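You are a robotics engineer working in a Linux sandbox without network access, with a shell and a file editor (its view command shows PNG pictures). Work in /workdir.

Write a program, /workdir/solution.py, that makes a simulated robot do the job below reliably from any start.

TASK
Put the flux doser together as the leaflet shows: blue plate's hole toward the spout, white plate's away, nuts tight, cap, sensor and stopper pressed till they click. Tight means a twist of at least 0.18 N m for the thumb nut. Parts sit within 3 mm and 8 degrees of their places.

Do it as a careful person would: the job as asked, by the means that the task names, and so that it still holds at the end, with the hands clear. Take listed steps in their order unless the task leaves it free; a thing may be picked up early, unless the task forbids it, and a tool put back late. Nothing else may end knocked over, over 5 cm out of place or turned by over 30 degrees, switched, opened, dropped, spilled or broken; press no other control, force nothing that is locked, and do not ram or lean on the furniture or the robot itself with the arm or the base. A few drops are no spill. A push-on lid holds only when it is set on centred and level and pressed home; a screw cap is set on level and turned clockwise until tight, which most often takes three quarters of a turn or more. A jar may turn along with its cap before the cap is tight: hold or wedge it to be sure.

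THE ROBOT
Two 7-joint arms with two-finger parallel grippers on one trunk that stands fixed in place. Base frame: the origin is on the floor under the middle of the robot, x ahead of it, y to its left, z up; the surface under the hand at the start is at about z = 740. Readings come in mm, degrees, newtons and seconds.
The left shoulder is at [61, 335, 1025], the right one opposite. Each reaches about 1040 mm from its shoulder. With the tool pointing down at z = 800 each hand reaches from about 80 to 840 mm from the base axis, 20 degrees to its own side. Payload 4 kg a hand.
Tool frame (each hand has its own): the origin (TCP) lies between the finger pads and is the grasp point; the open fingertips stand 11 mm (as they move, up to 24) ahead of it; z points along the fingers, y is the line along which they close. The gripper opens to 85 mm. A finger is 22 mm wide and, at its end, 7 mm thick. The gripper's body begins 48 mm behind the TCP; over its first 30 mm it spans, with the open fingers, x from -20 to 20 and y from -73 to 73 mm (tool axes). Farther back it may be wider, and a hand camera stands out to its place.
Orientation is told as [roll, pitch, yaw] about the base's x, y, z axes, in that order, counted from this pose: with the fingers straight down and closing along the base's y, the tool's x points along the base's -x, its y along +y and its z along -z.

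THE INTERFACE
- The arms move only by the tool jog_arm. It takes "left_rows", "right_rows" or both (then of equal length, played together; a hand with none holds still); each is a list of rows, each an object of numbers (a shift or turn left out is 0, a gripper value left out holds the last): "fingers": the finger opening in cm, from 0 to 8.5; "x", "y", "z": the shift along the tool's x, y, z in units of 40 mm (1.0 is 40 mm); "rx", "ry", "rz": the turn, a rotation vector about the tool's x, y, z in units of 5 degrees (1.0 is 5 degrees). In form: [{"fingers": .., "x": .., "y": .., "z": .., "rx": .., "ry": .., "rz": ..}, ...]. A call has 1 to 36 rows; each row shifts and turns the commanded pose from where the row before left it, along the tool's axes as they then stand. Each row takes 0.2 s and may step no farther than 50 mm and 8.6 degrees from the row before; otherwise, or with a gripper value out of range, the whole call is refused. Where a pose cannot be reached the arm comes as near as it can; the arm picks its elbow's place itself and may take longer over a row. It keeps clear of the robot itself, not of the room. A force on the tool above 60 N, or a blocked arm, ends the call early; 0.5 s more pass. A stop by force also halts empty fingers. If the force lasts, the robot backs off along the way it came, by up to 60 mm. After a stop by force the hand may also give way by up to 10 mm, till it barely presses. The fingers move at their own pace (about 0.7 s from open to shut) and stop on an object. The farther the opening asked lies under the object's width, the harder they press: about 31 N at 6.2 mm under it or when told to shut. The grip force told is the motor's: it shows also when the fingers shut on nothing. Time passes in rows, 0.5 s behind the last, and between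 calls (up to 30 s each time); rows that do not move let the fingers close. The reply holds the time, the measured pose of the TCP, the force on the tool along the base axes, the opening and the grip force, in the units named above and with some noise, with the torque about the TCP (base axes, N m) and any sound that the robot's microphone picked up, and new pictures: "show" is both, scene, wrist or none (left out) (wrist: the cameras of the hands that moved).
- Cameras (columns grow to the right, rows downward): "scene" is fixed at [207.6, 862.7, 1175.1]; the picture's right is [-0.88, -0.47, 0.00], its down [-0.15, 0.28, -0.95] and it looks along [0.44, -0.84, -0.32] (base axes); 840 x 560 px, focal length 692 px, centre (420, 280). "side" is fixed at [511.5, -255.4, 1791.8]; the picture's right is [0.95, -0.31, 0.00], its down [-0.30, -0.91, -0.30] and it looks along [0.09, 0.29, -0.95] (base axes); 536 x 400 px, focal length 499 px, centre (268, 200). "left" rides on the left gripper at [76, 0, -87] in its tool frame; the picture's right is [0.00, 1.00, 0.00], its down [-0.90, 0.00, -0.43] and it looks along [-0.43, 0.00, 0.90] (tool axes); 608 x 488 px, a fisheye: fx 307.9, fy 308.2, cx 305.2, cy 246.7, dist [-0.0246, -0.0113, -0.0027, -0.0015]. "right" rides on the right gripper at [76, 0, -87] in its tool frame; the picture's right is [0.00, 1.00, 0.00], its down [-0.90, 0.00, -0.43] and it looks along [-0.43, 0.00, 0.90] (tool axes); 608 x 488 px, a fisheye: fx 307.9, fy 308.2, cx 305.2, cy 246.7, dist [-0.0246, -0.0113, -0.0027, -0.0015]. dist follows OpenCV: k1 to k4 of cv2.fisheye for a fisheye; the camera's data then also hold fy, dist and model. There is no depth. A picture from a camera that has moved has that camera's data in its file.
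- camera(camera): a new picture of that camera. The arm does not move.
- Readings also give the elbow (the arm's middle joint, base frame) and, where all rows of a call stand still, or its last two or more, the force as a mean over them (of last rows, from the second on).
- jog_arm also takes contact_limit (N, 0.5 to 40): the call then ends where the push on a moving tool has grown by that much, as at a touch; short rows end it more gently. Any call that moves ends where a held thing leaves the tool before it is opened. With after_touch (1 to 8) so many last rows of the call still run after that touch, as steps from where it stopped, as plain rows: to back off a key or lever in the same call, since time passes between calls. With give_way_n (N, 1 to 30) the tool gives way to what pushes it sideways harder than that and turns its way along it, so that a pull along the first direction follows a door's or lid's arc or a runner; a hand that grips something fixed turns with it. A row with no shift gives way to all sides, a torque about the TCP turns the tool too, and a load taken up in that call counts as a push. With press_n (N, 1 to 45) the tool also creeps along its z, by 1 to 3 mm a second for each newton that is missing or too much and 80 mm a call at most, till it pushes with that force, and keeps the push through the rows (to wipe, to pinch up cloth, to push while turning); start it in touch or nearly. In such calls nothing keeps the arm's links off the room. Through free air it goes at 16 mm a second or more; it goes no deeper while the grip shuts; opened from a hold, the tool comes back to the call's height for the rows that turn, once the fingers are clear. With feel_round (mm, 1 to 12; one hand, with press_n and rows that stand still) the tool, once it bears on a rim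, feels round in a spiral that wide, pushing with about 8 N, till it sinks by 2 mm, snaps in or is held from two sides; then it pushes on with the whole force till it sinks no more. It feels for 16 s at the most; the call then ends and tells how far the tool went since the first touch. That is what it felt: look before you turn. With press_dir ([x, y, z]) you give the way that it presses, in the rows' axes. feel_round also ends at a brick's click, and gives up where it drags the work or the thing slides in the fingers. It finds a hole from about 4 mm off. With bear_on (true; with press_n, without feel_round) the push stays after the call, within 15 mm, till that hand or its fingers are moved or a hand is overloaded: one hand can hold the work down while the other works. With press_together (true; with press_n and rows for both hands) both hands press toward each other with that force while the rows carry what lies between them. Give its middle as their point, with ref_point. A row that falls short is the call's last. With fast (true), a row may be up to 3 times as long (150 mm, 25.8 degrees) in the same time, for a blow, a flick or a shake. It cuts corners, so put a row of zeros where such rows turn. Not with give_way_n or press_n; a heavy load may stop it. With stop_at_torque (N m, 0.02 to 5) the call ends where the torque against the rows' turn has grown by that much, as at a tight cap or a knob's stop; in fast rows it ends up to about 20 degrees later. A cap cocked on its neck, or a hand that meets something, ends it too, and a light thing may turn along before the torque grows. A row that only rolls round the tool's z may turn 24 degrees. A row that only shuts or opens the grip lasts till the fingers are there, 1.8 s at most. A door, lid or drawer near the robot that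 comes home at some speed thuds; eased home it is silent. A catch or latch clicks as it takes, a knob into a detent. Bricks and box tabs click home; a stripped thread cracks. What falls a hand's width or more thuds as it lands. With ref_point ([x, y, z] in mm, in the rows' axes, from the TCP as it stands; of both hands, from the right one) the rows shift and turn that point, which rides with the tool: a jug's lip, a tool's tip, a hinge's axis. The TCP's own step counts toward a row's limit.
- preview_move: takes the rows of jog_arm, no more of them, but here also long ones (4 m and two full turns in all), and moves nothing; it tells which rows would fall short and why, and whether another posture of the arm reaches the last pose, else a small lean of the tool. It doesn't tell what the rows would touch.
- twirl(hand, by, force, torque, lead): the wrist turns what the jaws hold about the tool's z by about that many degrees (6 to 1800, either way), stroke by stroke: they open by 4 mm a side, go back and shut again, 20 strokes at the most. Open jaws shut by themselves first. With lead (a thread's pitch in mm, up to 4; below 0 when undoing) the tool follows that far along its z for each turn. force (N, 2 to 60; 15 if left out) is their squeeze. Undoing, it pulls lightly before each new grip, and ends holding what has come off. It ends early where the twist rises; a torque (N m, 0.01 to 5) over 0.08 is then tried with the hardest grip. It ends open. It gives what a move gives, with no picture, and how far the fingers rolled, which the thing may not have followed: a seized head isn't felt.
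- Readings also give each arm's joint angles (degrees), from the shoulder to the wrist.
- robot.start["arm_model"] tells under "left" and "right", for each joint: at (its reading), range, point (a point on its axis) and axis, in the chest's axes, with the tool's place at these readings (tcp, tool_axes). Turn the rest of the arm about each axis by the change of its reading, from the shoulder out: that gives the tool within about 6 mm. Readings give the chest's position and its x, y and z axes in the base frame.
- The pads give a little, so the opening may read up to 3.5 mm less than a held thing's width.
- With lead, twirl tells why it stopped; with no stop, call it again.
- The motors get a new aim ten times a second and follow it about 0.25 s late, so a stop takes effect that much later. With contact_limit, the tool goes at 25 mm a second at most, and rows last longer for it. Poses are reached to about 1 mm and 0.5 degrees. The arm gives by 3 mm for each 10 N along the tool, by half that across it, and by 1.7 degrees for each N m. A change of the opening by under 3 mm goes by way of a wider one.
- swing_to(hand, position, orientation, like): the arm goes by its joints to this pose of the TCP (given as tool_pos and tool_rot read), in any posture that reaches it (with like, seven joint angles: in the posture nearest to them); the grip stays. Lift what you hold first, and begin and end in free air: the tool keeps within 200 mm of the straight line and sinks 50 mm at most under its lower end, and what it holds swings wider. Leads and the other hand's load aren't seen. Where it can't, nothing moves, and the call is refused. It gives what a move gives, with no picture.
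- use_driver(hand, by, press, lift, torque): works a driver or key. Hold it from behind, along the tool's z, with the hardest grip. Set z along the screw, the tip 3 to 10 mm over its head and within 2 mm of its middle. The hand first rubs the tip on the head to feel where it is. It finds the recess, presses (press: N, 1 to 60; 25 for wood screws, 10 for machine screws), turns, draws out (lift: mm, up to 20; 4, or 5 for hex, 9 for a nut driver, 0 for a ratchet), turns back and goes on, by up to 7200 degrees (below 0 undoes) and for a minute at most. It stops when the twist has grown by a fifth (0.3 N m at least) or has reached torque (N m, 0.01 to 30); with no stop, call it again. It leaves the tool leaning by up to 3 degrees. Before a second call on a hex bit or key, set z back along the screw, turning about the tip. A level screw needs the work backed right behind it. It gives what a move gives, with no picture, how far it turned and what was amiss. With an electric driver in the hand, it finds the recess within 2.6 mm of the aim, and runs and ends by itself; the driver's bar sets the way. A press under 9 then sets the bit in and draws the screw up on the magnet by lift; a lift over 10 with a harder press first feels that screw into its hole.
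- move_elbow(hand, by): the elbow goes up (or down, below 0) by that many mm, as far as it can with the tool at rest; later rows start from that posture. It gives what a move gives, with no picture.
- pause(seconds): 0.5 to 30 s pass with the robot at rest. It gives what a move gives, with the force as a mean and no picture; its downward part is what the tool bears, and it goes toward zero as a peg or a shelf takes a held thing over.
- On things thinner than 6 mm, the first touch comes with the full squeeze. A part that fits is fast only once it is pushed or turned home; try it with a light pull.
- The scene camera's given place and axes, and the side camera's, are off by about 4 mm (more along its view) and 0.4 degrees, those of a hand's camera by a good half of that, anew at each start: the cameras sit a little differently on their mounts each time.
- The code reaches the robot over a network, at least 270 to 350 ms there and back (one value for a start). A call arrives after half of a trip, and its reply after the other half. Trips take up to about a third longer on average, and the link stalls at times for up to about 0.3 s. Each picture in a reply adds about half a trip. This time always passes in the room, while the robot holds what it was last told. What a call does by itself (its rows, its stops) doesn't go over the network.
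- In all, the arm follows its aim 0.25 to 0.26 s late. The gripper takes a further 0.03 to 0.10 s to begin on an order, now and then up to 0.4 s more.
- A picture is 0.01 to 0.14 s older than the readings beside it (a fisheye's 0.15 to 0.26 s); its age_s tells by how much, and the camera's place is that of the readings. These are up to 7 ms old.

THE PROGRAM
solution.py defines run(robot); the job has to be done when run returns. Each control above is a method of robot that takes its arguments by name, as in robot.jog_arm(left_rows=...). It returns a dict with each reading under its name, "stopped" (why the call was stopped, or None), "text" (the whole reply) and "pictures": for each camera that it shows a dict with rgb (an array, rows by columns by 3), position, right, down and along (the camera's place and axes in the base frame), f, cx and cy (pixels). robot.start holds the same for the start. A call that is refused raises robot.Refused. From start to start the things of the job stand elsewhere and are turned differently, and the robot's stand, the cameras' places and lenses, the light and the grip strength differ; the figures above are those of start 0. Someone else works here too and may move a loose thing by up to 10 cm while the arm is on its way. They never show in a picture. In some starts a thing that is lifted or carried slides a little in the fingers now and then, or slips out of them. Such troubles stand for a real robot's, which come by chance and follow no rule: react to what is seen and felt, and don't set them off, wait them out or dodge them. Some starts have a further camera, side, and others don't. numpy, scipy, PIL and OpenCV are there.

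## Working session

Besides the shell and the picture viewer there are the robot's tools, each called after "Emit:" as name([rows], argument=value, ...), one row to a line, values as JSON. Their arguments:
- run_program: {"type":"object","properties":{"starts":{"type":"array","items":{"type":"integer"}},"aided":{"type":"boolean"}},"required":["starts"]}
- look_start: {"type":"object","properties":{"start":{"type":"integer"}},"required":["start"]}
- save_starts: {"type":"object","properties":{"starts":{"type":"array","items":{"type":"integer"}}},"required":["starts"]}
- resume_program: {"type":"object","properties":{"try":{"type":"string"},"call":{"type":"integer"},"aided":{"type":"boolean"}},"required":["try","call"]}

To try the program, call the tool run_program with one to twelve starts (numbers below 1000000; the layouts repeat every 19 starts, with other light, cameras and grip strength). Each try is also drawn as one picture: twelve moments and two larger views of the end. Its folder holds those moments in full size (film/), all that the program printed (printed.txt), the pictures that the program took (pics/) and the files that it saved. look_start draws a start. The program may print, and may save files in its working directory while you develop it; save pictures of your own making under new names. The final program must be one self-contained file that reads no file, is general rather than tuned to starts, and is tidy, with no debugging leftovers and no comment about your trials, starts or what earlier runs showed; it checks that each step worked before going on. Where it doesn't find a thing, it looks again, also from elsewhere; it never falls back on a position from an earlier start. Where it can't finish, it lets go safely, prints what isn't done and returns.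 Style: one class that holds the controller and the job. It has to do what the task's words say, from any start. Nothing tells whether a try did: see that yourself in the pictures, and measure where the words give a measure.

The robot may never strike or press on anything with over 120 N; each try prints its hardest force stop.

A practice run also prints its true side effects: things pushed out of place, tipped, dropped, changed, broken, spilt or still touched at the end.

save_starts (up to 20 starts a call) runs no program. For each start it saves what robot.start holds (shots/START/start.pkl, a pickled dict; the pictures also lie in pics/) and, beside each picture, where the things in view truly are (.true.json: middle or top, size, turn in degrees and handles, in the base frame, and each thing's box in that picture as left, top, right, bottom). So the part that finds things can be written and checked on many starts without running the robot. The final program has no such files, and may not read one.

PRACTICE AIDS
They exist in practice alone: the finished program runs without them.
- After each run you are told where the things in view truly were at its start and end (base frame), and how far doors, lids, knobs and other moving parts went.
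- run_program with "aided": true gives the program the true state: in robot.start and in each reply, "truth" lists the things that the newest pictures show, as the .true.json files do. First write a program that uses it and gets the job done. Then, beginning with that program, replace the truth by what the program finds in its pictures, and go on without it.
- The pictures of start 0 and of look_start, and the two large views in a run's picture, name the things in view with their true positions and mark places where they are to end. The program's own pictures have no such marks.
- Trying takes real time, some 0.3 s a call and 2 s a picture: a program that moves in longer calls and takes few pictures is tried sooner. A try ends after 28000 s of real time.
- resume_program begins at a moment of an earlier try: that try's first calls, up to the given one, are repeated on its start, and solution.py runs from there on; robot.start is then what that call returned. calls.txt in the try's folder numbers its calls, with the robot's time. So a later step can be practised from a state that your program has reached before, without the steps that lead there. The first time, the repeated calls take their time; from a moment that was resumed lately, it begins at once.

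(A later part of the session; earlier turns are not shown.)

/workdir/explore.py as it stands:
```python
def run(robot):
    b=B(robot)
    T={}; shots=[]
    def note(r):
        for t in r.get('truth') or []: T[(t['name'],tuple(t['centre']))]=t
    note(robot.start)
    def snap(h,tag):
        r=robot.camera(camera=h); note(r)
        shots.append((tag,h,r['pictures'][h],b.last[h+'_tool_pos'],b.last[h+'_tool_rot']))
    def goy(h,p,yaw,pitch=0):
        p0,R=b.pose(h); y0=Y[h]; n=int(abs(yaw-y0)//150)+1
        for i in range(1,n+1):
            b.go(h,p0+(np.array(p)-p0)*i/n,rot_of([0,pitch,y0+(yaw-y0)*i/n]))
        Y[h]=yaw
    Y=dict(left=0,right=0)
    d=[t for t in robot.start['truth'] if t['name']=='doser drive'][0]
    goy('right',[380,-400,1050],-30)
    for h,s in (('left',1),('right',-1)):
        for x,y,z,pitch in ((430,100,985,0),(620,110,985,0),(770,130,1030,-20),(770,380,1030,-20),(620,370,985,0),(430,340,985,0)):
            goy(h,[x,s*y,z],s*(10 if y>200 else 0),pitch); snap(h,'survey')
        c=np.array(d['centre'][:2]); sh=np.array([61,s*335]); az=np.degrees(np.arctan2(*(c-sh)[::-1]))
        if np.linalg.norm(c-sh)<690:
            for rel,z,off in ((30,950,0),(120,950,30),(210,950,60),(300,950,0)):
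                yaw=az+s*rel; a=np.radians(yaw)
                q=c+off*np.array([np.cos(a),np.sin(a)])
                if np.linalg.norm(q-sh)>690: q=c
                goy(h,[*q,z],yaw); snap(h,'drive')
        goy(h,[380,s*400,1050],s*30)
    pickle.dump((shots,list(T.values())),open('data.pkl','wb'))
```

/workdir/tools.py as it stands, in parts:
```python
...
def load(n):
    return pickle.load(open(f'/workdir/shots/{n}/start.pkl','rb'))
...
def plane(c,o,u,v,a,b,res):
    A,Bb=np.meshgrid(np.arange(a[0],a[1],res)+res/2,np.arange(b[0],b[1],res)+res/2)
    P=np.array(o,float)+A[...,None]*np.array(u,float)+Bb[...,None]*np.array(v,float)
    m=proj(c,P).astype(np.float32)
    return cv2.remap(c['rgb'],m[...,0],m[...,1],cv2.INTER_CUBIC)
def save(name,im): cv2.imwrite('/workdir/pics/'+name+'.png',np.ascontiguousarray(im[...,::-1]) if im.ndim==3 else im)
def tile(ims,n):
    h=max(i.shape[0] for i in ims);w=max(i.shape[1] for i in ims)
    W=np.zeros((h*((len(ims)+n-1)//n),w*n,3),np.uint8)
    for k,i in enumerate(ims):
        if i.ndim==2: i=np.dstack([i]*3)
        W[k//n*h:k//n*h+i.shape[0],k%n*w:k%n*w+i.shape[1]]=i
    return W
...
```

Emit:
run_program(starts=[22,23,24,25,26,27,28,29], aided=true)

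```text
start 22: the program ran to its end; ended at 75 s after 45 calls; force stops 0; side effects: none; picture: runs/006_start22/film.png
truly, at the start (base frame, mm): doser drive middle [613.0, 17.0, 829.0], turned -19.0 degrees; outlet plate middle [386.0, 114.0, 745.0], turned -168.0 degrees; pocket wheel middle [704.0, 370.0, 746.0], turned 129.0 degrees; wheel housing middle [693.0, 185.0, 746.0], turned -107.0 degrees; inlet plate middle [835.0, 305.0, 748.0], turned 69.0 degrees; stirrer middle [606.0, 211.0, 748.0], turned 35.0 degrees; barrel middle [448.0, -7.0, 767.0], turned 105.0 degrees; bottle holder middle [714.0, -355.0, 747.0], turned -109.0 degrees; shaft cap middle [750.0, -24.0, 747.0], turned 59.0 degrees; thumb nut middle [357.0, -177.0, 748.0], turned 159.0 degrees; thumb nut middle [578.0, -155.0, 748.0], turned -140.0 degrees; level sensor middle [531.0, -335.0, 769.0], turned 169.0 degrees; dust stopper middle [580.0, -101.0, 755.0], turned 132.0 degrees; mask middle [533.0, 420.0, 748.0], turned -90.0 degrees
truly, at the end (base frame, mm): doser drive middle [613.0, 17.0, 829.0], turned -19.0 degrees; outlet plate middle [386.0, 114.0, 745.0], turned -168.0 degrees; pocket wheel middle [704.0, 370.0, 746.0], turned 129.0 degrees; wheel housing middle [693.0, 185.0, 746.0], turned -107.0 degrees; inlet plate middle [835.0, 305.0, 748.0], turned 69.0 degrees; stirrer middle [606.0, 211.0, 748.0], turned 35.0 degrees; barrel middle [448.0, -7.0, 767.0], turned 105.0 degrees; bottle holder middle [714.0, -355.0, 747.0], turned -109.0 degrees; shaft cap middle [750.0, -24.0, 747.0], turned 59.0 degrees; thumb nut middle [357.0, -177.0, 748.0], turned 159.0 degrees; thumb nut middle [578.0, -155.0, 748.0], turned -140.0 degrees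; level sensor middle [531.0, -335.0, 769.0], turned 169.0 degrees; dust stopper middle [580.0, -101.0, 755.0], turned 132.0 degrees; mask middle [533.0, 420.0, 748.0], turned -90.0 degrees; mask middle [523.0, 505.0, 748.0], turned -90.0 degrees; mask middle [623.0, 415.0, 748.0], turned -90.0 degrees

start 23: the program ran to its end; ended at 80 s after 45 calls; force stops 0; side effects: none; picture: runs/006_start23/film.png
truly, at the start (base frame, mm): doser drive middle [438.0, 36.0, 829.0], turned -11.0 degrees; outlet plate middle [524.0, -98.0, 745.0], turned -15.0 degrees; pocket wheel middle [709.0, -74.0, 746.0], turned -179.0 degrees; wheel housing middle [645.0, 218.0, 746.0], turned -2.0 degrees; inlet plate middle [679.0, 67.0, 748.0], turned 101.0 degrees; stirrer middle [621.0, -80.0, 748.0], turned 5.0 degrees; barrel middle [409.0, -311.0, 767.0], turned -160.0 degrees; bottle holder middle [653.0, -396.0, 747.0], turned -158.0 degrees; shaft cap middle [456.0, 188.0, 747.0], turned 133.0 degrees; thumb nut middle [685.0, -142.0, 748.0], turned 88.0 degrees; thumb nut middle [598.0, -234.0, 748.0], turned -134.0 degrees; level sensor middle [741.0, -137.0, 769.0], turned -108.0 degrees; dust stopper middle [538.0, -225.0, 755.0], turned -136.0 degrees; mask middle [533.0, 320.0, 748.0], turned -90.0 degrees; parts block middle [733.0, -265.0, 749.0], turned -90.0 degrees; mask middle [623.0, 315.0, 748.0], turned -90.0 degrees
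truly, at the end (base frame, mm): doser drive middle [438.0, 36.0, 829.0], turned -11.0 degrees; outlet plate middle [524.0, -98.0, 745.0], turned -15.0 degrees; pocket wheel middle [709.0, -74.0, 746.0], turned -179.0 degrees; wheel housing middle [645.0, 218.0, 746.0], turned -2.0 degrees; inlet plate middle [679.0, 67.0, 748.0], turned 101.0 degrees; stirrer middle [621.0, -80.0, 748.0], turned 5.0 degrees; barrel middle [409.0, -311.0, 767.0], turned -160.0 degrees; bottle holder middle [653.0, -396.0, 747.0], turned -158.0 degrees; shaft cap middle [456.0, 188.0, 747.0], turned 133.0 degrees; thumb nut middle [685.0, -142.0, 748.0], turned 88.0 degrees; thumb nut middle [598.0, -234.0, 748.0], turned -134.0 degrees; level sensor middle [741.0, -137.0, 769.0], turned -108.0 degrees; dust stopper middle [538.0, -225.0, 755.0], turned -136.0 degrees; mask middle [523.0, 405.0, 748.0], turned -90.0 degrees; mask middle [533.0, 320.0, 748.0], turned -90.0 degrees; mask middle [613.0, 400.0, 748.0], turned -90.0 degrees

start 24: the program ran to its end; ended at 80 s after 45 calls; force stops 0; side effects: none; picture: runs/006_start24/film.png
truly, at the start (base frame, mm): doser drive middle [552.0, 26.0, 829.0], turned -159.0 degrees; outlet plate middle [375.0, 158.0, 745.0], turned -62.0 degrees; pocket wheel middle [629.0, 367.0, 746.0], turned -97.0 degrees; wheel housing middle [649.0, 267.0, 746.0], turned -49.0 degrees; inlet plate middle [813.0, 328.0, 748.0], turned 175.0 degrees; stirrer middle [412.0, 282.0, 748.0], turned 34.0 degrees; barrel middle [604.0, -261.0, 767.0], turned -123.0 degrees; bottle holder middle [734.0, -252.0, 747.0], turned -29.0 degrees; shaft cap middle [747.0, 218.0, 747.0], turned 47.0 degrees; thumb nut middle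 [455.0, -114.0, 748.0], turned 2.0 degrees; thumb nut middle [535.0, -306.0, 748.0], turned -76.0 degrees; level sensor middle [707.0, -28.0, 769.0], turned 37.0 degrees; dust stopper middle [739.0, 18.0, 755.0], turned -18.0 degrees
truly, at the end (base frame, mm): doser drive middle [552.0, 26.0, 829.0], turned -159.0 degrees; outlet plate middle [375.0, 158.0, 745.0], turned -62.0 degrees; pocket wheel middle [629.0, 367.0, 746.0], turned -97.0 degrees; wheel housing middle [649.0, 267.0, 746.0], turned -49.0 degrees; inlet plate middle [813.0, 328.0, 748.0], turned 175.0 degrees; stirrer middle [412.0, 282.0, 748.0], turned 34.0 degrees; barrel middle [604.0, -261.0, 767.0], turned -123.0 degrees; bottle holder middle [734.0, -252.0, 747.0], turned -29.0 degrees; shaft cap middle [747.0, 218.0, 747.0], turned 47.0 degrees; thumb nut middle [455.0, -114.0, 748.0], turned 2.0 degrees; thumb nut middle [535.0, -306.0, 748.0], turned -76.0 degrees; level sensor middle [707.0, -28.0, 769.0], turned 37.0 degrees; dust stopper middle [739.0, 18.0, 755.0], turned -18.0 degrees; mask middle [583.0, 470.0, 748.0], turned -90.0 degrees; mask middle [673.0, 465.0, 748.0], turned -90.0 degrees; mask middle [663.0, 550.0, 748.0], turned -90.0 degrees

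start 25: the program ran to its end; ended at 78 s after 45 calls; force stops 0; side effects: none; picture: runs/006_start25/film.png
truly, at the start (base frame, mm): doser drive middle [603.0, -67.0, 829.0], turned -90.0 degrees; outlet plate middle [618.0, 140.0, 745.0], turned 89.0 degrees; pocket wheel middle [387.0, 32.0, 746.0], turned -72.0 degrees; wheel housing middle [711.0, 101.0, 746.0], turned -66.0 degrees; inlet plate middle [467.0, 278.0, 748.0], turned 82.0 degrees; stirrer middle [751.0, 283.0, 748.0], turned 159.0 degrees; barrel middle [479.0, -108.0, 767.0], turned 63.0 degrees; bottle holder middle [765.0, -386.0, 747.0], turned 124.0 degrees; shaft cap middle [853.0, 256.0, 747.0], turned 36.0 degrees; thumb nut middle [755.0, -73.0, 748.0], turned -46.0 degrees; thumb nut middle [562.0, -199.0, 748.0], turned -66.0 degrees; level sensor middle [699.0, -134.0, 769.0], turned 119.0 degrees; dust stopper middle [723.0, -248.0, 755.0], turned -63.0 degrees; parts block middle [783.0, -215.0, 749.0], turned -90.0 degrees; mask middle [583.0, 370.0, 748.0], turned -90.0 degrees
truly, at the end (base frame, mm): doser drive middle [603.0, -67.0, 829.0], turned -90.0 degrees; outlet plate middle [618.0, 140.0, 745.0], turned 89.0 degrees; pocket wheel middle [387.0, 32.0, 746.0], turned -72.0 degrees; wheel housing middle [711.0, 101.0, 746.0], turned -66.0 degrees; inlet plate middle [467.0, 278.0, 748.0], turned 82.0 degrees; stirrer middle [751.0, 283.0, 748.0], turned 159.0 degrees; barrel middle [479.0, -108.0, 767.0], turned 63.0 degrees; bottle holder middle [765.0, -386.0, 747.0], turned 124.0 degrees; shaft cap middle [853.0, 256.0, 747.0], turned 36.0 degrees; thumb nut middle [755.0, -73.0, 748.0], turned -46.0 degrees; thumb nut middle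 [562.0, -199.0, 748.0], turned -66.0 degrees; level sensor middle [699.0, -134.0, 769.0], turned 119.0 degrees; dust stopper middle [723.0, -248.0, 755.0], turned -63.0 degrees; mask middle [573.0, 455.0, 748.0], turned -90.0 degrees; mask middle [583.0, 370.0, 748.0], turned -90.0 degrees; mask middle [663.0, 450.0, 748.0], turned -90.0 degrees

start 26: the program ran to its end; ended at 82 s after 45 calls; force stops 0; side effects: none; picture: runs/006_start26/film.png
truly, at the start (base frame, mm): doser drive middle [548.0, 30.0, 829.0], turned 22.0 degrees; outlet plate middle [490.0, 359.0, 745.0], turned -153.0 degrees; pocket wheel middle [446.0, 214.0, 746.0], turned 155.0 degrees; wheel housing middle [682.0, 246.0, 746.0], turned -98.0 degrees; inlet plate middle [764.0, 243.0, 748.0], turned -84.0 degrees; stirrer middle [778.0, 376.0, 748.0], turned 10.0 degrees; barrel middle [605.0, -296.0, 767.0], turned -135.0 degrees; bottle holder middle [515.0, -191.0, 747.0], turned -7.0 degrees; shaft cap middle [596.0, 228.0, 747.0], turned 36.0 degrees; thumb nut middle [638.0, -142.0, 748.0], turned -64.0 degrees; thumb nut middle [481.0, -334.0, 748.0], turned -169.0 degrees; level sensor middle [695.0, -4.0, 769.0], turned 112.0 degrees; dust stopper middle [738.0, -289.0, 755.0], turned -152.0 degrees
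truly, at the end (base frame, mm): doser drive middle [548.0, 30.0, 829.0], turned 22.0 degrees; outlet plate middle [490.0, 359.0, 745.0], turned -153.0 degrees; pocket wheel middle [446.0, 214.0, 746.0], turned 155.0 degrees; wheel housing middle [682.0, 246.0, 746.0], turned -98.0 degrees; inlet plate middle [764.0, 243.0, 748.0], turned -84.0 degrees; stirrer middle [778.0, 376.0, 748.0], turned 10.0 degrees; barrel middle [605.0, -296.0, 767.0], turned -135.0 degrees; bottle holder middle [515.0, -191.0, 747.0], turned -7.0 degrees; shaft cap middle [596.0, 228.0, 747.0], turned 36.0 degrees; thumb nut middle [638.0, -142.0, 748.0], turned -64.0 degrees; thumb nut middle [481.0, -334.0, 748.0], turned -169.0 degrees; level sensor middle [695.0, -4.0, 769.0], turned 112.0 degrees; dust stopper middle [738.0, -289.0, 755.0], turned -152.0 degrees; mask middle [583.0, 470.0, 748.0], turned -90.0 degrees; mask middle [573.0, 555.0, 748.0], turned -90.0 degrees; mask middle [673.0, 465.0, 748.0], turned -90.0 degrees

start 27: the program ran to its end; ended at 83 s after 45 calls; force stops 0; side effects: none; picture: runs/006_start27/film.png
truly, at the start (base frame, mm): doser drive middle [536.0, 64.0, 829.0], turned 125.0 degrees; outlet plate middle [554.0, 221.0, 745.0], turned -2.0 degrees; pocket wheel middle [567.0, 351.0, 746.0], turned 24.0 degrees; wheel housing middle [663.0, 239.0, 746.0], turned -85.0 degrees; inlet plate middle [766.0, 140.0, 748.0], turned -90.0 degrees; stirrer middle [386.0, 305.0, 748.0], turned -176.0 degrees; barrel middle [487.0, -143.0, 767.0], turned -81.0 degrees; bottle holder middle [641.0, -108.0, 747.0], turned 175.0 degrees; shaft cap middle [851.0, 313.0, 747.0], turned -82.0 degrees; thumb nut middle [744.0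, 30.0, 748.0], turned 142.0 degrees; thumb nut middle [603.0, -311.0, 748.0], turned -156.0 degrees; level sensor middle [693.0, 112.0, 769.0], turned 163.0 degrees; dust stopper middle [681.0, -23.0, 755.0], turned -179.0 degrees
truly, at the end (base frame, mm): doser drive middle [536.0, 64.0, 829.0], turned 125.0 degrees; outlet plate middle [554.0, 221.0, 745.0], turned -2.0 degrees; pocket wheel middle [567.0, 351.0, 746.0], turned 24.0 degrees; wheel housing middle [663.0, 239.0, 746.0], turned -85.0 degrees; inlet plate middle [766.0, 140.0, 748.0], turned -90.0 degrees; stirrer middle [386.0, 305.0, 748.0], turned -176.0 degrees; barrel middle [487.0, -143.0, 767.0], turned -81.0 degrees; bottle holder middle [641.0, -108.0, 747.0], turned 175.0 degrees; shaft cap middle [851.0, 313.0, 747.0], turned -82.0 degrees; thumb nut middle [744.0, 30.0, 748.0], turned 142.0 degrees; thumb nut middle [603.0, -311.0, 748.0], turned -156.0 degrees; level sensor middle [693.0, 112.0, 769.0], turned 163.0 degrees; dust stopper middle [681.0, -23.0, 755.0], turned -179.0 degrees; mask middle [583.0, 470.0, 748.0], turned -90.0 degrees; mask middle [573.0, 555.0, 748.0], turned -90.0 degrees; mask middle [673.0, 465.0, 748.0], turned -90.0 degrees

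start 28: the program ran to its end; ended at 57 s after 36 calls; force stops 0; side effects: none; picture: runs/006_start28/film.png
truly, at the start (base frame, mm): doser drive middle [645.0, -96.0, 829.0], turned -148.0 degrees; outlet plate middle [447.0, 71.0, 745.0], turned -123.0 degrees; pocket wheel middle [777.0, 304.0, 746.0], turned -71.0 degrees; wheel housing middle [623.0, 133.0, 746.0], turned -82.0 degrees; inlet plate middle [715.0, 71.0, 748.0], turned -89.0 degrees; stirrer middle [717.0, 216.0, 748.0], turned 176.0 degrees; barrel middle [403.0, -419.0, 767.0], turned 8.0 degrees; bottle holder middle [385.0, -177.0, 747.0], turned 172.0 degrees; shaft cap middle [652.0, 241.0, 747.0], turned -159.0 degrees; thumb nut middle [827.0, -333.0, 748.0], turned 170.0 degrees; thumb nut middle [653.0, -310.0, 748.0], turned -5.0 degrees; level sensor middle [570.0, -339.0, 769.0], turned -35.0 degrees; dust stopper middle [549.0, -266.0, 755.0], turned 130.0 degrees; mask middle [533.0, 320.0, 748.0], turned -90.0 degrees; mask middle [623.0, 315.0, 748.0], turned -90.0 degrees; flux doser leaflet middle [881.0, -70.0, 873.0], turned -91.0 degrees
truly, at the end (base frame, mm): doser drive middle [645.0, -96.0, 829.0], turned -148.0 degrees; outlet plate middle [447.0, 71.0, 745.0], turned -123.0 degrees; pocket wheel middle [777.0, 304.0, 746.0], turned -71.0 degrees; wheel housing middle [623.0, 133.0, 746.0], turned -82.0 degrees; inlet plate middle [715.0, 71.0, 748.0], turned -89.0 degrees; stirrer middle [717.0, 216.0, 748.0], turned 176.0 degrees; barrel middle [403.0, -419.0, 767.0], turned 8.0 degrees; bottle holder middle [385.0, -177.0, 747.0], turned 172.0 degrees; shaft cap middle [652.0, 241.0, 747.0], turned -159.0 degrees; thumb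 nut middle [827.0, -333.0, 748.0], turned 170.0 degrees; thumb nut middle [653.0, -310.0, 748.0], turned -5.0 degrees; level sensor middle [570.0, -339.0, 769.0], turned -35.0 degrees; dust stopper middle [549.0, -266.0, 755.0], turned 130.0 degrees; mask middle [523.0, 405.0, 748.0], turned -90.0 degrees; mask middle [533.0, 320.0, 748.0], turned -90.0 degrees; mask middle [613.0, 400.0, 748.0], turned -90.0 degrees
go right [ 770. -130. 1030.] err [-118.3   13.5  -35.8] [ 0.03 15.8  -0.2 ] [175.5, -62.0, 96.1, 51.4, 67.3, 99.9, 132.1] 24.6
go right [645. -96. 950.] err [-10.8 -13.3   3.2] [ 0.38  0.55 -0.16] [175.2, -66.1, 94.6, 54.0, 67.2, 100.3, 121.7] 37.0
go right [645. -96. 950.] err [-22.3   0.2  -0.6] [ 0.57 -0.44 29.94] [175.1, -66.6, 92.6, 57.7, 68.5, 99.5, -122.1] 49.2

start 29: the program ran to its end; ended at 75 s after 45 calls; force stops 0; side effects: none; picture: runs/006_start29/film.png
truly, at the start (base frame, mm): doser drive middle [577.0, -102.0, 829.0], turned -87.0 degrees; outlet plate middle [452.0, 69.0, 745.0], turned 173.0 degrees; pocket wheel middle [468.0, 162.0, 746.0], turned 138.0 degrees; wheel housing middle [749.0, 241.0, 746.0], turned -16.0 degrees; inlet plate middle [632.0, 124.0, 748.0], turned 47.0 degrees; stirrer middle [721.0, -10.0, 748.0], turned 22.0 degrees; barrel middle [400.0, -320.0, 767.0], turned 2.0 degrees; bottle holder middle [585.0, -341.0, 747.0], turned -29.0 degrees; shaft cap middle [665.0, -204.0, 747.0], turned -174.0 degrees; thumb nut middle [451.0, -214.0, 748.0], turned 160.0 degrees; thumb nut middle [775.0, -357.0, 748.0], turned 117.0 degrees; level sensor middle [597.0, -227.0, 769.0], turned -39.0 degrees; dust stopper middle [690.0, -139.0, 755.0], turned -135.0 degrees; mask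 middle [533.0, 320.0, 748.0], turned -90.0 degrees; parts block middle [733.0, -265.0, 749.0], turned -90.0 degrees; mask middle [623.0, 315.0, 748.0], turned -90.0 degrees
truly, at the end (base frame, mm): doser drive middle [577.0, -102.0, 829.0], turned -87.0 degrees; outlet plate middle [452.0, 69.0, 745.0], turned 173.0 degrees; pocket wheel middle [468.0, 162.0, 746.0], turned 138.0 degrees; wheel housing middle [749.0, 241.0, 746.0], turned -16.0 degrees; inlet plate middle [632.0, 124.0, 748.0], turned 47.0 degrees; stirrer middle [721.0, -10.0, 748.0], turned 22.0 degrees; barrel middle [400.0, -320.0, 767.0], turned 2.0 degrees; bottle holder middle [585.0, -341.0, 747.0], turned -29.0 degrees; shaft cap middle [665.0, -204.0, 747.0], turned -174.0 degrees; thumb nut middle [451.0, -214.0, 748.0], turned 160.0 degrees; thumb nut middle [775.0, -357.0, 748.0], turned 117.0 degrees; level sensor middle [597.0, -227.0, 769.0], turned -39.0 degrees; dust stopper middle [690.0, -139.0, 755.0], turned -135.0 degrees; mask middle [523.0, 405.0, 748.0], turned -90.0 degrees; mask middle [533.0, 320.0, 748.0], turned -90.0 degrees; mask middle [613.0, 400.0, 748.0], turned -90.0 degrees
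go right [ 574.  -131.9  950. ] err [ 1.38 25.15 -3.  ] [-0.    0.39 79.4 ] [54.1, 76.4, 114.4, 70.5, -84.0, 117.4, -175.3] 60.3
go right [517.3 -96.  950. ] err [ 57.3  -11.56  -3.8 ] [  0.38   0.38 169.  ] [54.1, 76.4, 114.3, 70.8, -83.9, 117.3, -175.6] 61.8
```

```bash
cd /workdir; python3 - <<'E'
from tools import *
for n in range(19):
    s=load(n); print(n,np.round(s['left_joint angles']).astype(int),np.round(s['left_elbow']).astype(int),np.round(s['right_joint angles']).astype(int),np.round(s['right_elbow']).astype(int))
for n in (28,29):
    shots,T=pickle.load(open(f'runs/006_start{n}/data.pkl','rb'))
    print(n,[ (s[1][0],s[3],s[4]) for s in shots][:1])
E
head -3 runs/006_start28/printed.txt
```

```text
0 [  8  18 -29  74   9  90 144] [ 192  317 1422] [-25  30 -63  80  26  86 144] [ 241 -424 1392]
1 [ 13  20 -25  70   8  92 144] [ 197  306 1421] [117 -36  76  89  35  99 142] [ 181 -539 1372]
2 [ -3  19 -40  85  12  81 142] [ 195  342 1422] [-24  19 -60  89  16  81 142] [ 179 -388 1426]
3 [  5  19 -30  84  10  79 144] [ 194  324 1422] [-10  14 -42  76   9  94 150] [ 154 -355 1436]
4 [ -6  17 -43  75  11  92 145] [ 176  350 1431] [-38  34 -81  83  34  91 139] [ 238 -482 1372]
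5 [  2  18 -35  76  10  89 144] [ 185  332 1424] [-14  30 -52  77  23  84 144] [ 260 -387 1390]
6 [-18  23 -61  87  20  82 136] [ 210  386 1414] [-21  13 -51  82  10  90 151] [ 137 -369 1437]
7 [ 16  21 -23  76   8  84 142] [ 208  296 1415] [-49  21 -87  90  21  89 141] [ 149 -448 1421]
8 [-20  24 -47  82  17  82 153] [ 210  393 1413] [ -2  19 -40  81  12  84 142] [ 194 -344 1426]
9 [ 20  23 -19  74   7  84 141] [ 210  276 1414] [  29   18   61   84  -16   87 -148] [ 182 -271 1425]
10 [  6  20 -31  83  10  80 143] [ 200  324 1426] [-42  23 -87  83  23  95 138] [ 173 -446 1415]
11 [ 28  24 -12  57   5  99 142] [ 216  255 1409] [  45   23   87   98  -23   82 -134] [ 189 -217 1408]
12 [ -4  13 -34  86   7  83 150] [ 154  346 1436] [-14  14 -46  77  10  94 149] [ 150 -362 1432]
13 [ 32  27  -9  52   4 101 140] [ 226  233 1398] [  34   25   68   88  -23   82 -145] [ 213 -239 1406]
14 [  8  15 -24  72   6  94 149] [ 169  318 1430] [ -4  14 -36  80   8  88 149] [ 159 -345 1432]
15 [-12  16 -27  84   7  81 166] [ 169  359 1430] [ 13   8 -26  80   3  93 141] [ 115 -323 1443]
16 [  8  18 -28  72   8  92 146] [ 184  319 1424] [-24  29 -60  82  25  83 145] [ 234 -421 1396]
17 [ 28  11 -13  77   2  92 139] [ 130  297 1436] [114 -27  70  92  25  98 137] [ 147 -493 1403]
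18 [-12  15 -43  90  10  80 148] [ 159  357 1428] [ 16  20 -23  68   8  93 143] [ 202 -294 1421]
28 [('l', [428.6, 99.3, 987.5], [0.0, -0.2, 0.0])]
29 [('l', [430.3, 99.6, 985.4], [-0.1, -0.1, 0.0])]
go right [ 770. -130. 1030.] err [-118.3   13.5  -35.8] [ 0.03 15.8  -0.2 ] [175.5, -62.0, 96.1, 51.4, 67.3, 99.9, 132.1] 24.6
go right [645. -96. 950.] err [-10.8 -13.3   3.2] [ 0.38  0.55 -0.16] [175.2, -66.1, 94.6, 54.0, 67.2, 100.3, 121.7] 37.0
go right [645. -96. 950.] err [-22.3   0.2  -0.6] [ 0.57 -0.44 29.94] [175.1, -66.6, 92.6, 57.7, 68.5, 99.5, -122.1] 49.2
```

```bash
cd /workdir; python3 - <<'E'
s=open('explore.py').read()
s=s.replace("    goy('right',[380,-400,1050],-30)\n","""    for h,s in (('left',1),('right',-1)):
        try:
            b.last=robot.swing_to(hand=h,position=[380,s*400,1080],orientation=[0,0,s*45],like=[-25,12,-15,95,5,72,145]); Y[h]=s*45
            print(b.last[h+'_joint angles'],b.last['time'])
        except robot.Refused as e: print('refused',e)
""").replace("[380,s*400,1050],s*30","[380,s*400,1080],s*45").replace("s*(10 if y>200 else 0)","s*(25 if y>200 else 10)")
open('explore.py','w').write(s)
E
cat base.py explore.py > solution.py
```

```text
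(no output)
```

Emit:
run_program(starts=[30,31,32,33,34,35,36,37], aided=true)

```text
start 30: the program ran to its end; ended at 98 s after 46 calls; force stops 0; side effects: none; picture: runs/007_start30/film.png
truly, at the start (base frame, mm): doser drive middle [476.0, -199.0, 829.0], turned -170.0 degrees; outlet plate middle [465.0, 75.0, 745.0], turned 168.0 degrees; pocket wheel middle [607.0, 60.0, 746.0], turned 97.0 degrees; wheel housing middle [666.0, 178.0, 746.0], turned -50.0 degrees; inlet plate middle [654.0, -15.0, 748.0], turned -1.0 degrees; stirrer middle [514.0, 270.0, 748.0], turned -53.0 degrees; barrel middle [503.0, -423.0, 767.0], turned -151.0 degrees; bottle holder middle [435.0, -54.0, 747.0], turned -160.0 degrees; shaft cap middle [769.0, 260.0, 747.0], turned -120.0 degrees; thumb nut middle [610.0, -292.0, 748.0], turned -119.0 degrees; thumb nut middle [608.0, -196.0, 748.0], turned -63.0 degrees; level sensor middle [611.0, -101.0, 769.0], turned -26.0 degrees; dust stopper middle [810.0, -307.0, 755.0], turned -7.0 degrees; flux doser leaflet middle [877.0, -50.0, 873.0], turned -90.0 degrees; parts block middle [733.0, -215.0, 749.0], turned -90.0 degrees
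truly, at the end (base frame, mm): doser drive middle [476.0, -199.0, 829.0], turned -170.0 degrees; outlet plate middle [465.0, 75.0, 745.0], turned 168.0 degrees; pocket wheel middle [607.0, 60.0, 746.0], turned 97.0 degrees; wheel housing middle [666.0, 178.0, 746.0], turned -50.0 degrees; inlet plate middle [654.0, -15.0, 748.0], turned -1.0 degrees; stirrer middle [514.0, 270.0, 748.0], turned -53.0 degrees; barrel middle [503.0, -423.0, 767.0], turned -151.0 degrees; bottle holder middle [435.0, -54.0, 747.0], turned -160.0 degrees; shaft cap middle [769.0, 260.0, 747.0], turned -120.0 degrees; thumb nut middle [610.0, -292.0, 748.0], turned -119.0 degrees; thumb nut middle [608.0, -196.0, 748.0], turned -63.0 degrees; level sensor middle [611.0, -101.0, 769.0], turned -26.0 degrees; dust stopper middle [810.0, -307.0, 755.0], turned -7.0 degrees; mask middle [523.0, 455.0, 748.0], turned -90.0 degrees; mask middle [533.0, 370.0, 748.0], turned -90.0 degrees; mask middle [613.0, 450.0, 748.0], turned -90.0 degrees
[-23.1, 2.9, -11.1, 97.3, 0.6, 79.9, 146.9] 3.5
[-19.6, 2.9, -7.6, 97.4, 0.5, 80.0, 146.9] 19.1

start 31: the program ran to its end; ended at 83 s after 46 calls; force stops 0; side effects: none; picture: runs/007_start31/film.png
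truly, at the start (base frame, mm): doser drive middle [542.0, 69.0, 829.0], turned -177.0 degrees; outlet plate middle [530.0, 215.0, 745.0], turned 56.0 degrees; pocket wheel middle [840.0, 283.0, 746.0], turned -128.0 degrees; wheel housing middle [686.0, 167.0, 746.0], turned 76.0 degrees; inlet plate middle [773.0, 131.0, 748.0], turned -88.0 degrees; stirrer middle [703.0, -87.0, 748.0], turned -118.0 degrees; barrel middle [489.0, -123.0, 767.0], turned -81.0 degrees; bottle holder middle [530.0, -341.0, 747.0], turned 115.0 degrees; shaft cap middle [748.0, 292.0, 747.0], turned -13.0 degrees; thumb nut middle [634.0, -168.0, 748.0], turned -121.0 degrees; thumb nut middle [836.0, -364.0, 748.0], turned 50.0 degrees; level sensor middle [570.0, -20.0, 769.0], turned 152.0 degrees; dust stopper middle [654.0, -262.0, 755.0], turned 89.0 degrees; mask middle [583.0, 370.0, 748.0], turned -90.0 degrees
truly, at the end (base frame, mm): doser drive middle [542.0, 69.0, 829.0], turned -177.0 degrees; outlet plate middle [530.0, 215.0, 745.0], turned 56.0 degrees; pocket wheel middle [840.0, 283.0, 746.0], turned -128.0 degrees; wheel housing middle [686.0, 167.0, 746.0], turned 76.0 degrees; inlet plate middle [773.0, 131.0, 748.0], turned -88.0 degrees; stirrer middle [703.0, -87.0, 748.0], turned -118.0 degrees; barrel middle [489.0, -123.0, 767.0], turned -81.0 degrees; bottle holder middle [530.0, -341.0, 747.0], turned 115.0 degrees; shaft cap middle [748.0, 292.0, 747.0], turned -13.0 degrees; thumb nut middle [634.0, -168.0, 748.0], turned -121.0 degrees; thumb nut middle [836.0, -364.0, 748.0], turned 50.0 degrees; level sensor middle [570.0, -20.0, 769.0], turned 152.0 degrees; dust stopper middle [654.0, -262.0, 755.0], turned 89.0 degrees; mask middle [573.0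, 455.0, 748.0], turned -90.0 degrees; mask middle [583.0, 370.0, 748.0], turned -90.0 degrees; mask middle [663.0, 450.0, 748.0], turned -90.0 degrees
[-21.9, 2.7, -9.7, 97.6, 0.3, 79.6, 147.3] 2.6
[-28.2, 2.9, -16.4, 97.4, 0.9, 79.6, 146.6] 4.9

start 32: the program ran to its end; ended at 86 s after 46 calls; force stops 0; side effects: none; picture: runs/007_start32/film.png
truly, at the start (base frame, mm): doser drive middle [635.0, -42.0, 829.0], turned -87.0 degrees; outlet plate middle [429.0, 203.0, 745.0], turned 77.0 degrees; pocket wheel middle [522.0, 19.0, 746.0], turned -79.0 degrees; wheel housing middle [632.0, 149.0, 746.0], turned -144.0 degrees; inlet plate middle [765.0, 147.0, 748.0], turned -90.0 degrees; stirrer middle [624.0, 254.0, 748.0], turned 29.0 degrees; barrel middle [750.0, -389.0, 767.0], turned -41.0 degrees; bottle holder middle [620.0, -261.0, 747.0], turned 85.0 degrees; shaft cap middle [890.0, 294.0, 747.0], turned 131.0 degrees; thumb nut middle [448.0, -366.0, 748.0], turned 19.0 degrees; thumb nut middle [604.0, -390.0, 748.0], turned -5.0 degrees; level sensor middle [782.0, -48.0, 769.0], turned -94.0 degrees; dust stopper middle [713.0, -255.0, 755.0], turned 34.0 degrees
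truly, at the end (base frame, mm): doser drive middle [635.0, -42.0, 829.0], turned -87.0 degrees; outlet plate middle [429.0, 203.0, 745.0], turned 77.0 degrees; pocket wheel middle [522.0, 19.0, 746.0], turned -79.0 degrees; wheel housing middle [632.0, 149.0, 746.0], turned -144.0 degrees; inlet plate middle [765.0, 147.0, 748.0], turned -90.0 degrees; stirrer middle [624.0, 254.0, 748.0], turned 29.0 degrees; barrel middle [750.0, -389.0, 767.0], turned -41.0 degrees; bottle holder middle [620.0, -261.0, 747.0], turned 85.0 degrees; shaft cap middle [890.0, 294.0, 747.0], turned 131.0 degrees; thumb nut middle [448.0, -366.0, 748.0], turned 19.0 degrees; thumb nut middle [604.0, -390.0, 748.0], turned -5.0 degrees; level sensor middle [782.0, -48.0, 769.0], turned -94.0 degrees; dust stopper middle [713.0, -255.0, 755.0], turned 34.0 degrees; mask middle [583.0, 370.0, 748.0], turned -90.0 degrees; mask middle [663.0, 450.0, 748.0], turned -90.0 degrees; mask middle [673.0, 365.0, 748.0], turned -90.0 degrees
[-17.2, 2.5, -4.9, 97.6, 0.3, 79.8, 147.1] 4.6
[-30.7, 3.3, -19.5, 97.1, 1.3, 80.0, 146.1] 8.7

start 33: the program ran to its end; ended at 63 s after 37 calls; force stops 0; side effects: none; picture: runs/007_start33/film.png
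truly, at the start (base frame, mm): doser drive middle [665.0, 87.0, 829.0], turned -82.0 degrees; outlet plate middle [631.0, 349.0, 745.0], turned 106.0 degrees; pocket wheel middle [415.0, 123.0, 746.0], turned 11.0 degrees; wheel housing middle [806.0, 120.0, 746.0], turned -46.0 degrees; inlet plate middle [875.0, 407.0, 748.0], turned -85.0 degrees; stirrer middle [751.0, 337.0, 748.0], turned -123.0 degrees; barrel middle [582.0, -68.0, 767.0], turned 131.0 degrees; bottle holder middle [719.0, -148.0, 747.0], turned -13.0 degrees; shaft cap middle [716.0, 463.0, 747.0], turned 105.0 degrees; thumb nut middle [425.0, -67.0, 748.0], turned -146.0 degrees; thumb nut middle [536.0, 102.0, 748.0], turned -175.0 degrees; level sensor middle [655.0, 234.0, 769.0], turned -90.0 degrees; dust stopper middle [768.0, -286.0, 755.0], turned -21.0 degrees
truly, at the end (base frame, mm): doser drive middle [665.0, 87.0, 829.0], turned -82.0 degrees; outlet plate middle [631.0, 349.0, 745.0], turned 106.0 degrees; pocket wheel middle [415.0, 123.0, 746.0], turned 11.0 degrees; wheel housing middle [806.0, 120.0, 746.0], turned -46.0 degrees; inlet plate middle [875.0, 407.0, 748.0], turned -85.0 degrees; stirrer middle [751.0, 337.0, 748.0], turned -123.0 degrees; barrel middle [582.0, -68.0, 767.0], turned 131.0 degrees; bottle holder middle [719.0, -148.0, 747.0], turned -13.0 degrees; shaft cap middle [716.0, 463.0, 747.0], turned 105.0 degrees; thumb nut middle [425.0, -67.0, 748.0], turned -146.0 degrees; thumb nut middle [536.0, 102.0, 748.0], turned -175.0 degrees; level sensor middle [655.0, 234.0, 769.0], turned -90.0 degrees; dust stopper middle [768.0, -286.0, 755.0], turned -21.0 degrees; mask middle [633.0, 520.0, 748.0], turned -90.0 degrees
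[-21.8, 2.8, -9.5, 97.4, 0.4, 79.9, 147.4] 2.4
[-29.7, 3.2, -18.1, 97.1, 0.9, 80.1, 146.3] 5.2

start 34: the program ran to its end; ended at 87 s after 46 calls; force stops 0; side effects: none; picture: runs/007_start34/film.png
truly, at the start (base frame, mm): doser drive middle [564.0, 94.0, 829.0], turned 92.0 degrees; outlet plate middle [551.0, 252.0, 745.0], turned 87.0 degrees; pocket wheel middle [490.0, 422.0, 746.0], turned -149.0 degrees; wheel housing middle [380.0, 170.0, 746.0], turned 21.0 degrees; inlet plate middle [383.0, 406.0, 748.0], turned 80.0 degrees; stirrer middle [479.0, 257.0, 748.0], turned -128.0 degrees; barrel middle [680.0, 115.0, 767.0], turned 140.0 degrees; bottle holder middle [571.0, -179.0, 747.0], turned 178.0 degrees; shaft cap middle [760.0, 345.0, 747.0], turned -102.0 degrees; thumb nut middle [451.0, -115.0, 748.0], turned -35.0 degrees; thumb nut middle [357.0, 50.0, 748.0], turned -86.0 degrees; level sensor middle [648.0, 258.0, 769.0], turned 50.0 degrees; dust stopper middle [428.0, -11.0, 755.0], turned 151.0 degrees; mask middle [533.0, 520.0, 748.0], turned -90.0 degrees; mask middle [623.0, 515.0, 748.0], turned -90.0 degrees; mask middle [523.0, 605.0, 748.0], turned -90.0 degrees
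truly, at the end (base frame, mm): doser drive middle [564.0, 94.0, 829.0], turned 92.0 degrees; outlet plate middle [551.0, 252.0, 745.0], turned 87.0 degrees; pocket wheel middle [490.0, 422.0, 746.0], turned -149.0 degrees; wheel housing middle [380.0, 170.0, 746.0], turned 21.0 degrees; inlet plate middle [383.0, 406.0, 748.0], turned 80.0 degrees; stirrer middle [479.0, 257.0, 748.0], turned -128.0 degrees; barrel middle [680.0, 115.0, 767.0], turned 140.0 degrees; bottle holder middle [571.0, -179.0, 747.0], turned 178.0 degrees; shaft cap middle [760.0, 345.0, 747.0], turned -102.0 degrees; thumb nut middle [451.0, -115.0, 748.0], turned -35.0 degrees; thumb nut middle [357.0, 50.0, 748.0], turned -86.0 degrees; level sensor middle [648.0, 258.0, 769.0], turned 50.0 degrees; dust stopper middle [428.0, -11.0, 755.0], turned 151.0 degrees; mask middle [533.0, 520.0, 748.0], turned -90.0 degrees; mask middle [523.0, 605.0, 748.0], turned -90.0 degrees; mask middle [623.0, 515.0, 748.0], turned -90.0 degrees
[-25.5, 3.1, -14.0, 97.3, 0.9, 79.8, 146.4] 7.8
[-29.1, 3.1, -17.3, 97.2, 0.9, 79.9, 146.7] 10.0

start 35: the program ran to its end; ended at 87 s after 46 calls; force stops 0; side effects: none; picture: runs/007_start35/film.png
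truly, at the start (base frame, mm): doser drive middle [537.0, 137.0, 829.0], turned 88.0 degrees; outlet plate middle [432.0, -37.0, 745.0], turned 141.0 degrees; pocket wheel middle [480.0, 302.0, 746.0], turned 159.0 degrees; wheel housing middle [658.0, 83.0, 746.0], turned -93.0 degrees; inlet plate middle [754.0, 102.0, 748.0], turned 116.0 degrees; stirrer middle [913.0, 334.0, 748.0], turned -171.0 degrees; barrel middle [699.0, -196.0, 767.0], turned 53.0 degrees; bottle holder middle [599.0, -117.0, 747.0], turned 92.0 degrees; shaft cap middle [794.0, 234.0, 747.0], turned -69.0 degrees; thumb nut middle [746.0, -279.0, 748.0], turned -85.0 degrees; thumb nut middle [667.0, -325.0, 748.0], turned -119.0 degrees; level sensor middle [430.0, -179.0, 769.0], turned -145.0 degrees; dust stopper middle [524.0, -47.0, 755.0], turned -2.0 degrees
truly, at the end (base frame, mm): doser drive middle [537.0, 137.0, 829.0], turned 88.0 degrees; outlet plate middle [432.0, -37.0, 745.0], turned 141.0 degrees; pocket wheel middle [480.0, 302.0, 746.0], turned 159.0 degrees; wheel housing middle [658.0, 83.0, 746.0], turned -93.0 degrees; inlet plate middle [754.0, 102.0, 748.0], turned 116.0 degrees; stirrer middle [913.0, 334.0, 748.0], turned -171.0 degrees; barrel middle [699.0, -196.0, 767.0], turned 53.0 degrees; bottle holder middle [599.0, -117.0, 747.0], turned 92.0 degrees; shaft cap middle [794.0, 234.0, 747.0], turned -69.0 degrees; thumb nut middle [746.0, -279.0, 748.0], turned -85.0 degrees; thumb nut middle [667.0, -325.0, 748.0], turned -119.0 degrees; level sensor middle [430.0, -179.0, 769.0], turned -145.0 degrees; dust stopper middle [524.0, -47.0, 755.0], turned -2.0 degrees; mask middle [583.0, 470.0, 748.0], turned -90.0 degrees; mask middle [573.0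, 555.0, 748.0], turned -90.0 degrees; mask middle [673.0, 465.0, 748.0], turned -90.0 degrees
[-30.1, 3.2, -18.7, 97.2, 1.1, 79.9, 146.2] 3.1
[-29.4, 2.8, -17.5, 97.5, 0.8, 79.6, 146.7] 5.6

start 36: the program ran to its end; ended at 83 s after 46 calls; force stops 0; side effects: none; picture: runs/007_start36/film.png
truly, at the start (base frame, mm): doser drive middle [563.0, -27.0, 829.0], turned -110.0 degrees; outlet plate middle [620.0, 150.0, 745.0], turned -50.0 degrees; pocket wheel middle [428.0, 19.0, 746.0], turned -53.0 degrees; wheel housing middle [335.0, 159.0, 746.0], turned 104.0 degrees; inlet plate middle [767.0, 288.0, 748.0], turned 47.0 degrees; stirrer middle [705.0, -31.0, 748.0], turned -34.0 degrees; barrel middle [344.0, -228.0, 767.0], turned 31.0 degrees; bottle holder middle [693.0, -326.0, 747.0], turned 140.0 degrees; shaft cap middle [626.0, 301.0, 747.0], turned 126.0 degrees; thumb nut middle [405.0, -74.0, 748.0], turned 143.0 degrees; thumb nut middle [452.0, -210.0, 748.0], turned -116.0 degrees; level sensor middle [551.0, -165.0, 769.0], turned 35.0 degrees; dust stopper middle [515.0, -388.0, 755.0], turned -43.0 degrees; parts block middle [733.0, -165.0, 749.0], turned -90.0 degrees; mask middle [533.0, 420.0, 748.0], turned -90.0 degrees
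truly, at the end (base frame, mm): doser drive middle [563.0, -27.0, 829.0], turned -110.0 degrees; outlet plate middle [620.0, 150.0, 745.0], turned -50.0 degrees; pocket wheel middle [428.0, 19.0, 746.0], turned -53.0 degrees; wheel housing middle [335.0, 159.0, 746.0], turned 104.0 degrees; inlet plate middle [767.0, 288.0, 748.0], turned 47.0 degrees; stirrer middle [705.0, -31.0, 748.0], turned -34.0 degrees; barrel middle [344.0, -228.0, 767.0], turned 31.0 degrees; bottle holder middle [693.0, -326.0, 747.0], turned 140.0 degrees; shaft cap middle [626.0, 301.0, 747.0], turned 126.0 degrees; thumb nut middle [405.0, -74.0, 748.0], turned 143.0 degrees; thumb nut middle [452.0, -210.0, 748.0], turned -116.0 degrees; level sensor middle [551.0, -165.0, 769.0], turned 35.0 degrees; dust stopper middle [515.0, -388.0, 755.0], turned -43.0 degrees; mask middle [533.0, 420.0, 748.0], turned -90.0 degrees; mask middle [523.0, 505.0, 748.0], turned -90.0 degrees; mask middle [623.0, 415.0, 748.0], turned -90.0 degrees
[-29.1, 3.1, -17.3, 97.3, 0.8, 79.8, 146.7] 2.4
[-27.1, 3.1, -15.4, 97.1, 1.0, 80.0, 146.6] 5.6

start 37: the program ran to its end; ended at 88 s after 46 calls; force stops 0; side effects: none; picture: runs/007_start37/film.png
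truly, at the start (base frame, mm): doser drive middle [563.0, 95.0, 829.0], turned -90.0 degrees; outlet plate middle [537.0, 298.0, 745.0], turned -156.0 degrees; pocket wheel middle [627.0, 421.0, 746.0], turned -167.0 degrees; wheel housing middle [483.0, 403.0, 746.0], turned -8.0 degrees; inlet plate middle [669.0, 273.0, 748.0], turned -74.0 degrees; stirrer middle [682.0, 172.0, 748.0], turned -12.0 degrees; barrel middle [634.0, -214.0, 767.0], turned -141.0 degrees; bottle holder middle [402.0, 90.0, 747.0], turned 147.0 degrees; shaft cap middle [830.0, 341.0, 747.0], turned -86.0 degrees; thumb nut middle [545.0, -141.0, 748.0], turned 67.0 degrees; thumb nut middle [613.0, -47.0, 748.0], turned -161.0 degrees; level sensor middle [675.0, 46.0, 769.0], turned -122.0 degrees; dust stopper middle [744.0, 88.0, 755.0], turned 1.0 degrees
truly, at the end (base frame, mm): doser drive middle [563.0, 95.0, 829.0], turned -90.0 degrees; outlet plate middle [537.0, 298.0, 745.0], turned -156.0 degrees; pocket wheel middle [627.0, 421.0, 746.0], turned -167.0 degrees; wheel housing middle [483.0, 403.0, 746.0], turned -8.0 degrees; inlet plate middle [669.0, 273.0, 748.0], turned -74.0 degrees; stirrer middle [682.0, 172.0, 748.0], turned -12.0 degrees; barrel middle [634.0, -214.0, 767.0], turned -141.0 degrees; bottle holder middle [402.0, 90.0, 747.0], turned 147.0 degrees; shaft cap middle [830.0, 341.0, 747.0], turned -86.0 degrees; thumb nut middle [545.0, -141.0, 748.0], turned 67.0 degrees; thumb nut middle [613.0, -47.0, 748.0], turned -161.0 degrees; level sensor middle [675.0, 46.0, 769.0], turned -122.0 degrees; dust stopper middle [744.0, 88.0, 755.0], turned 1.0 degrees; mask middle [533.0, 520.0, 748.0], turned -90.0 degrees; mask middle [523.0, 605.0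, 748.0], turned -90.0 degrees; mask middle [623.0, 515.0, 748.0], turned -90.0 degrees
[-30.2, 3.1, -18.6, 97.2, 1.1, 79.8, 146.4] 2.7
[-23.8, 2.9, -11.8, 97.3, 0.5, 80.0, 146.9] 5.8
```

```bash
cd /workdir
cat >> tools.py <<'E'
def data(n):
    return pickle.load(open(glob.glob(f'/workdir/runs/00[567]_start{n}/data.pkl')[0],'rb'))
E
python3 - <<'E'
from tools import *
for n in range(19,38):
    shots,T=data(n)
    print(n,[(t['centre'][:2],t['yaw']) for t in T if 'leaf' in t['name']][:1],end='; ')
shots,T=data(35)
ims=[plane(s[2],[1050,650,750],[0,-1,0],[-1,0,0],(0,1300),(0,850),2.1) for s in shots if s[0]=='survey']
save('a',tile(ims,3))
E
```

```text
19 [([872.0, 103.0], -91.0)]; 20 [([882.0, -105.0], -90.0)]; 21 [([882.0, 95.0], -90.0)]; 22 [([886.0, -44.0], -90.0)]; 23 [([882.0, -105.0], -90.0)]; 24 [([932.0, 45.0], -90.0)]; 25 [([920.0, -30.0], -90.0)]; 26 [([926.0, -1.0], -91.0)]; 27 [([932.0, 45.0], -90.0)]; 28 [([881.0, -70.0], -91.0)]; 29 [([875.0, -71.0], -88.0)]; 30 [([877.0, -50.0], -90.0)]; 31 [([928.0, -93.0], -89.0)]; 32 [([926.0, -112.0], -90.0)]; 33 [([982.0, 95.0], -90.0)]; 34 [([874.0, 72.0], -92.0)]; 35 [([932.0, 45.0], -90.0)]; 36 [([883.0, -24.0], -90.0)]; 37 [([882.0, 95.0], -90.0)]; 
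```

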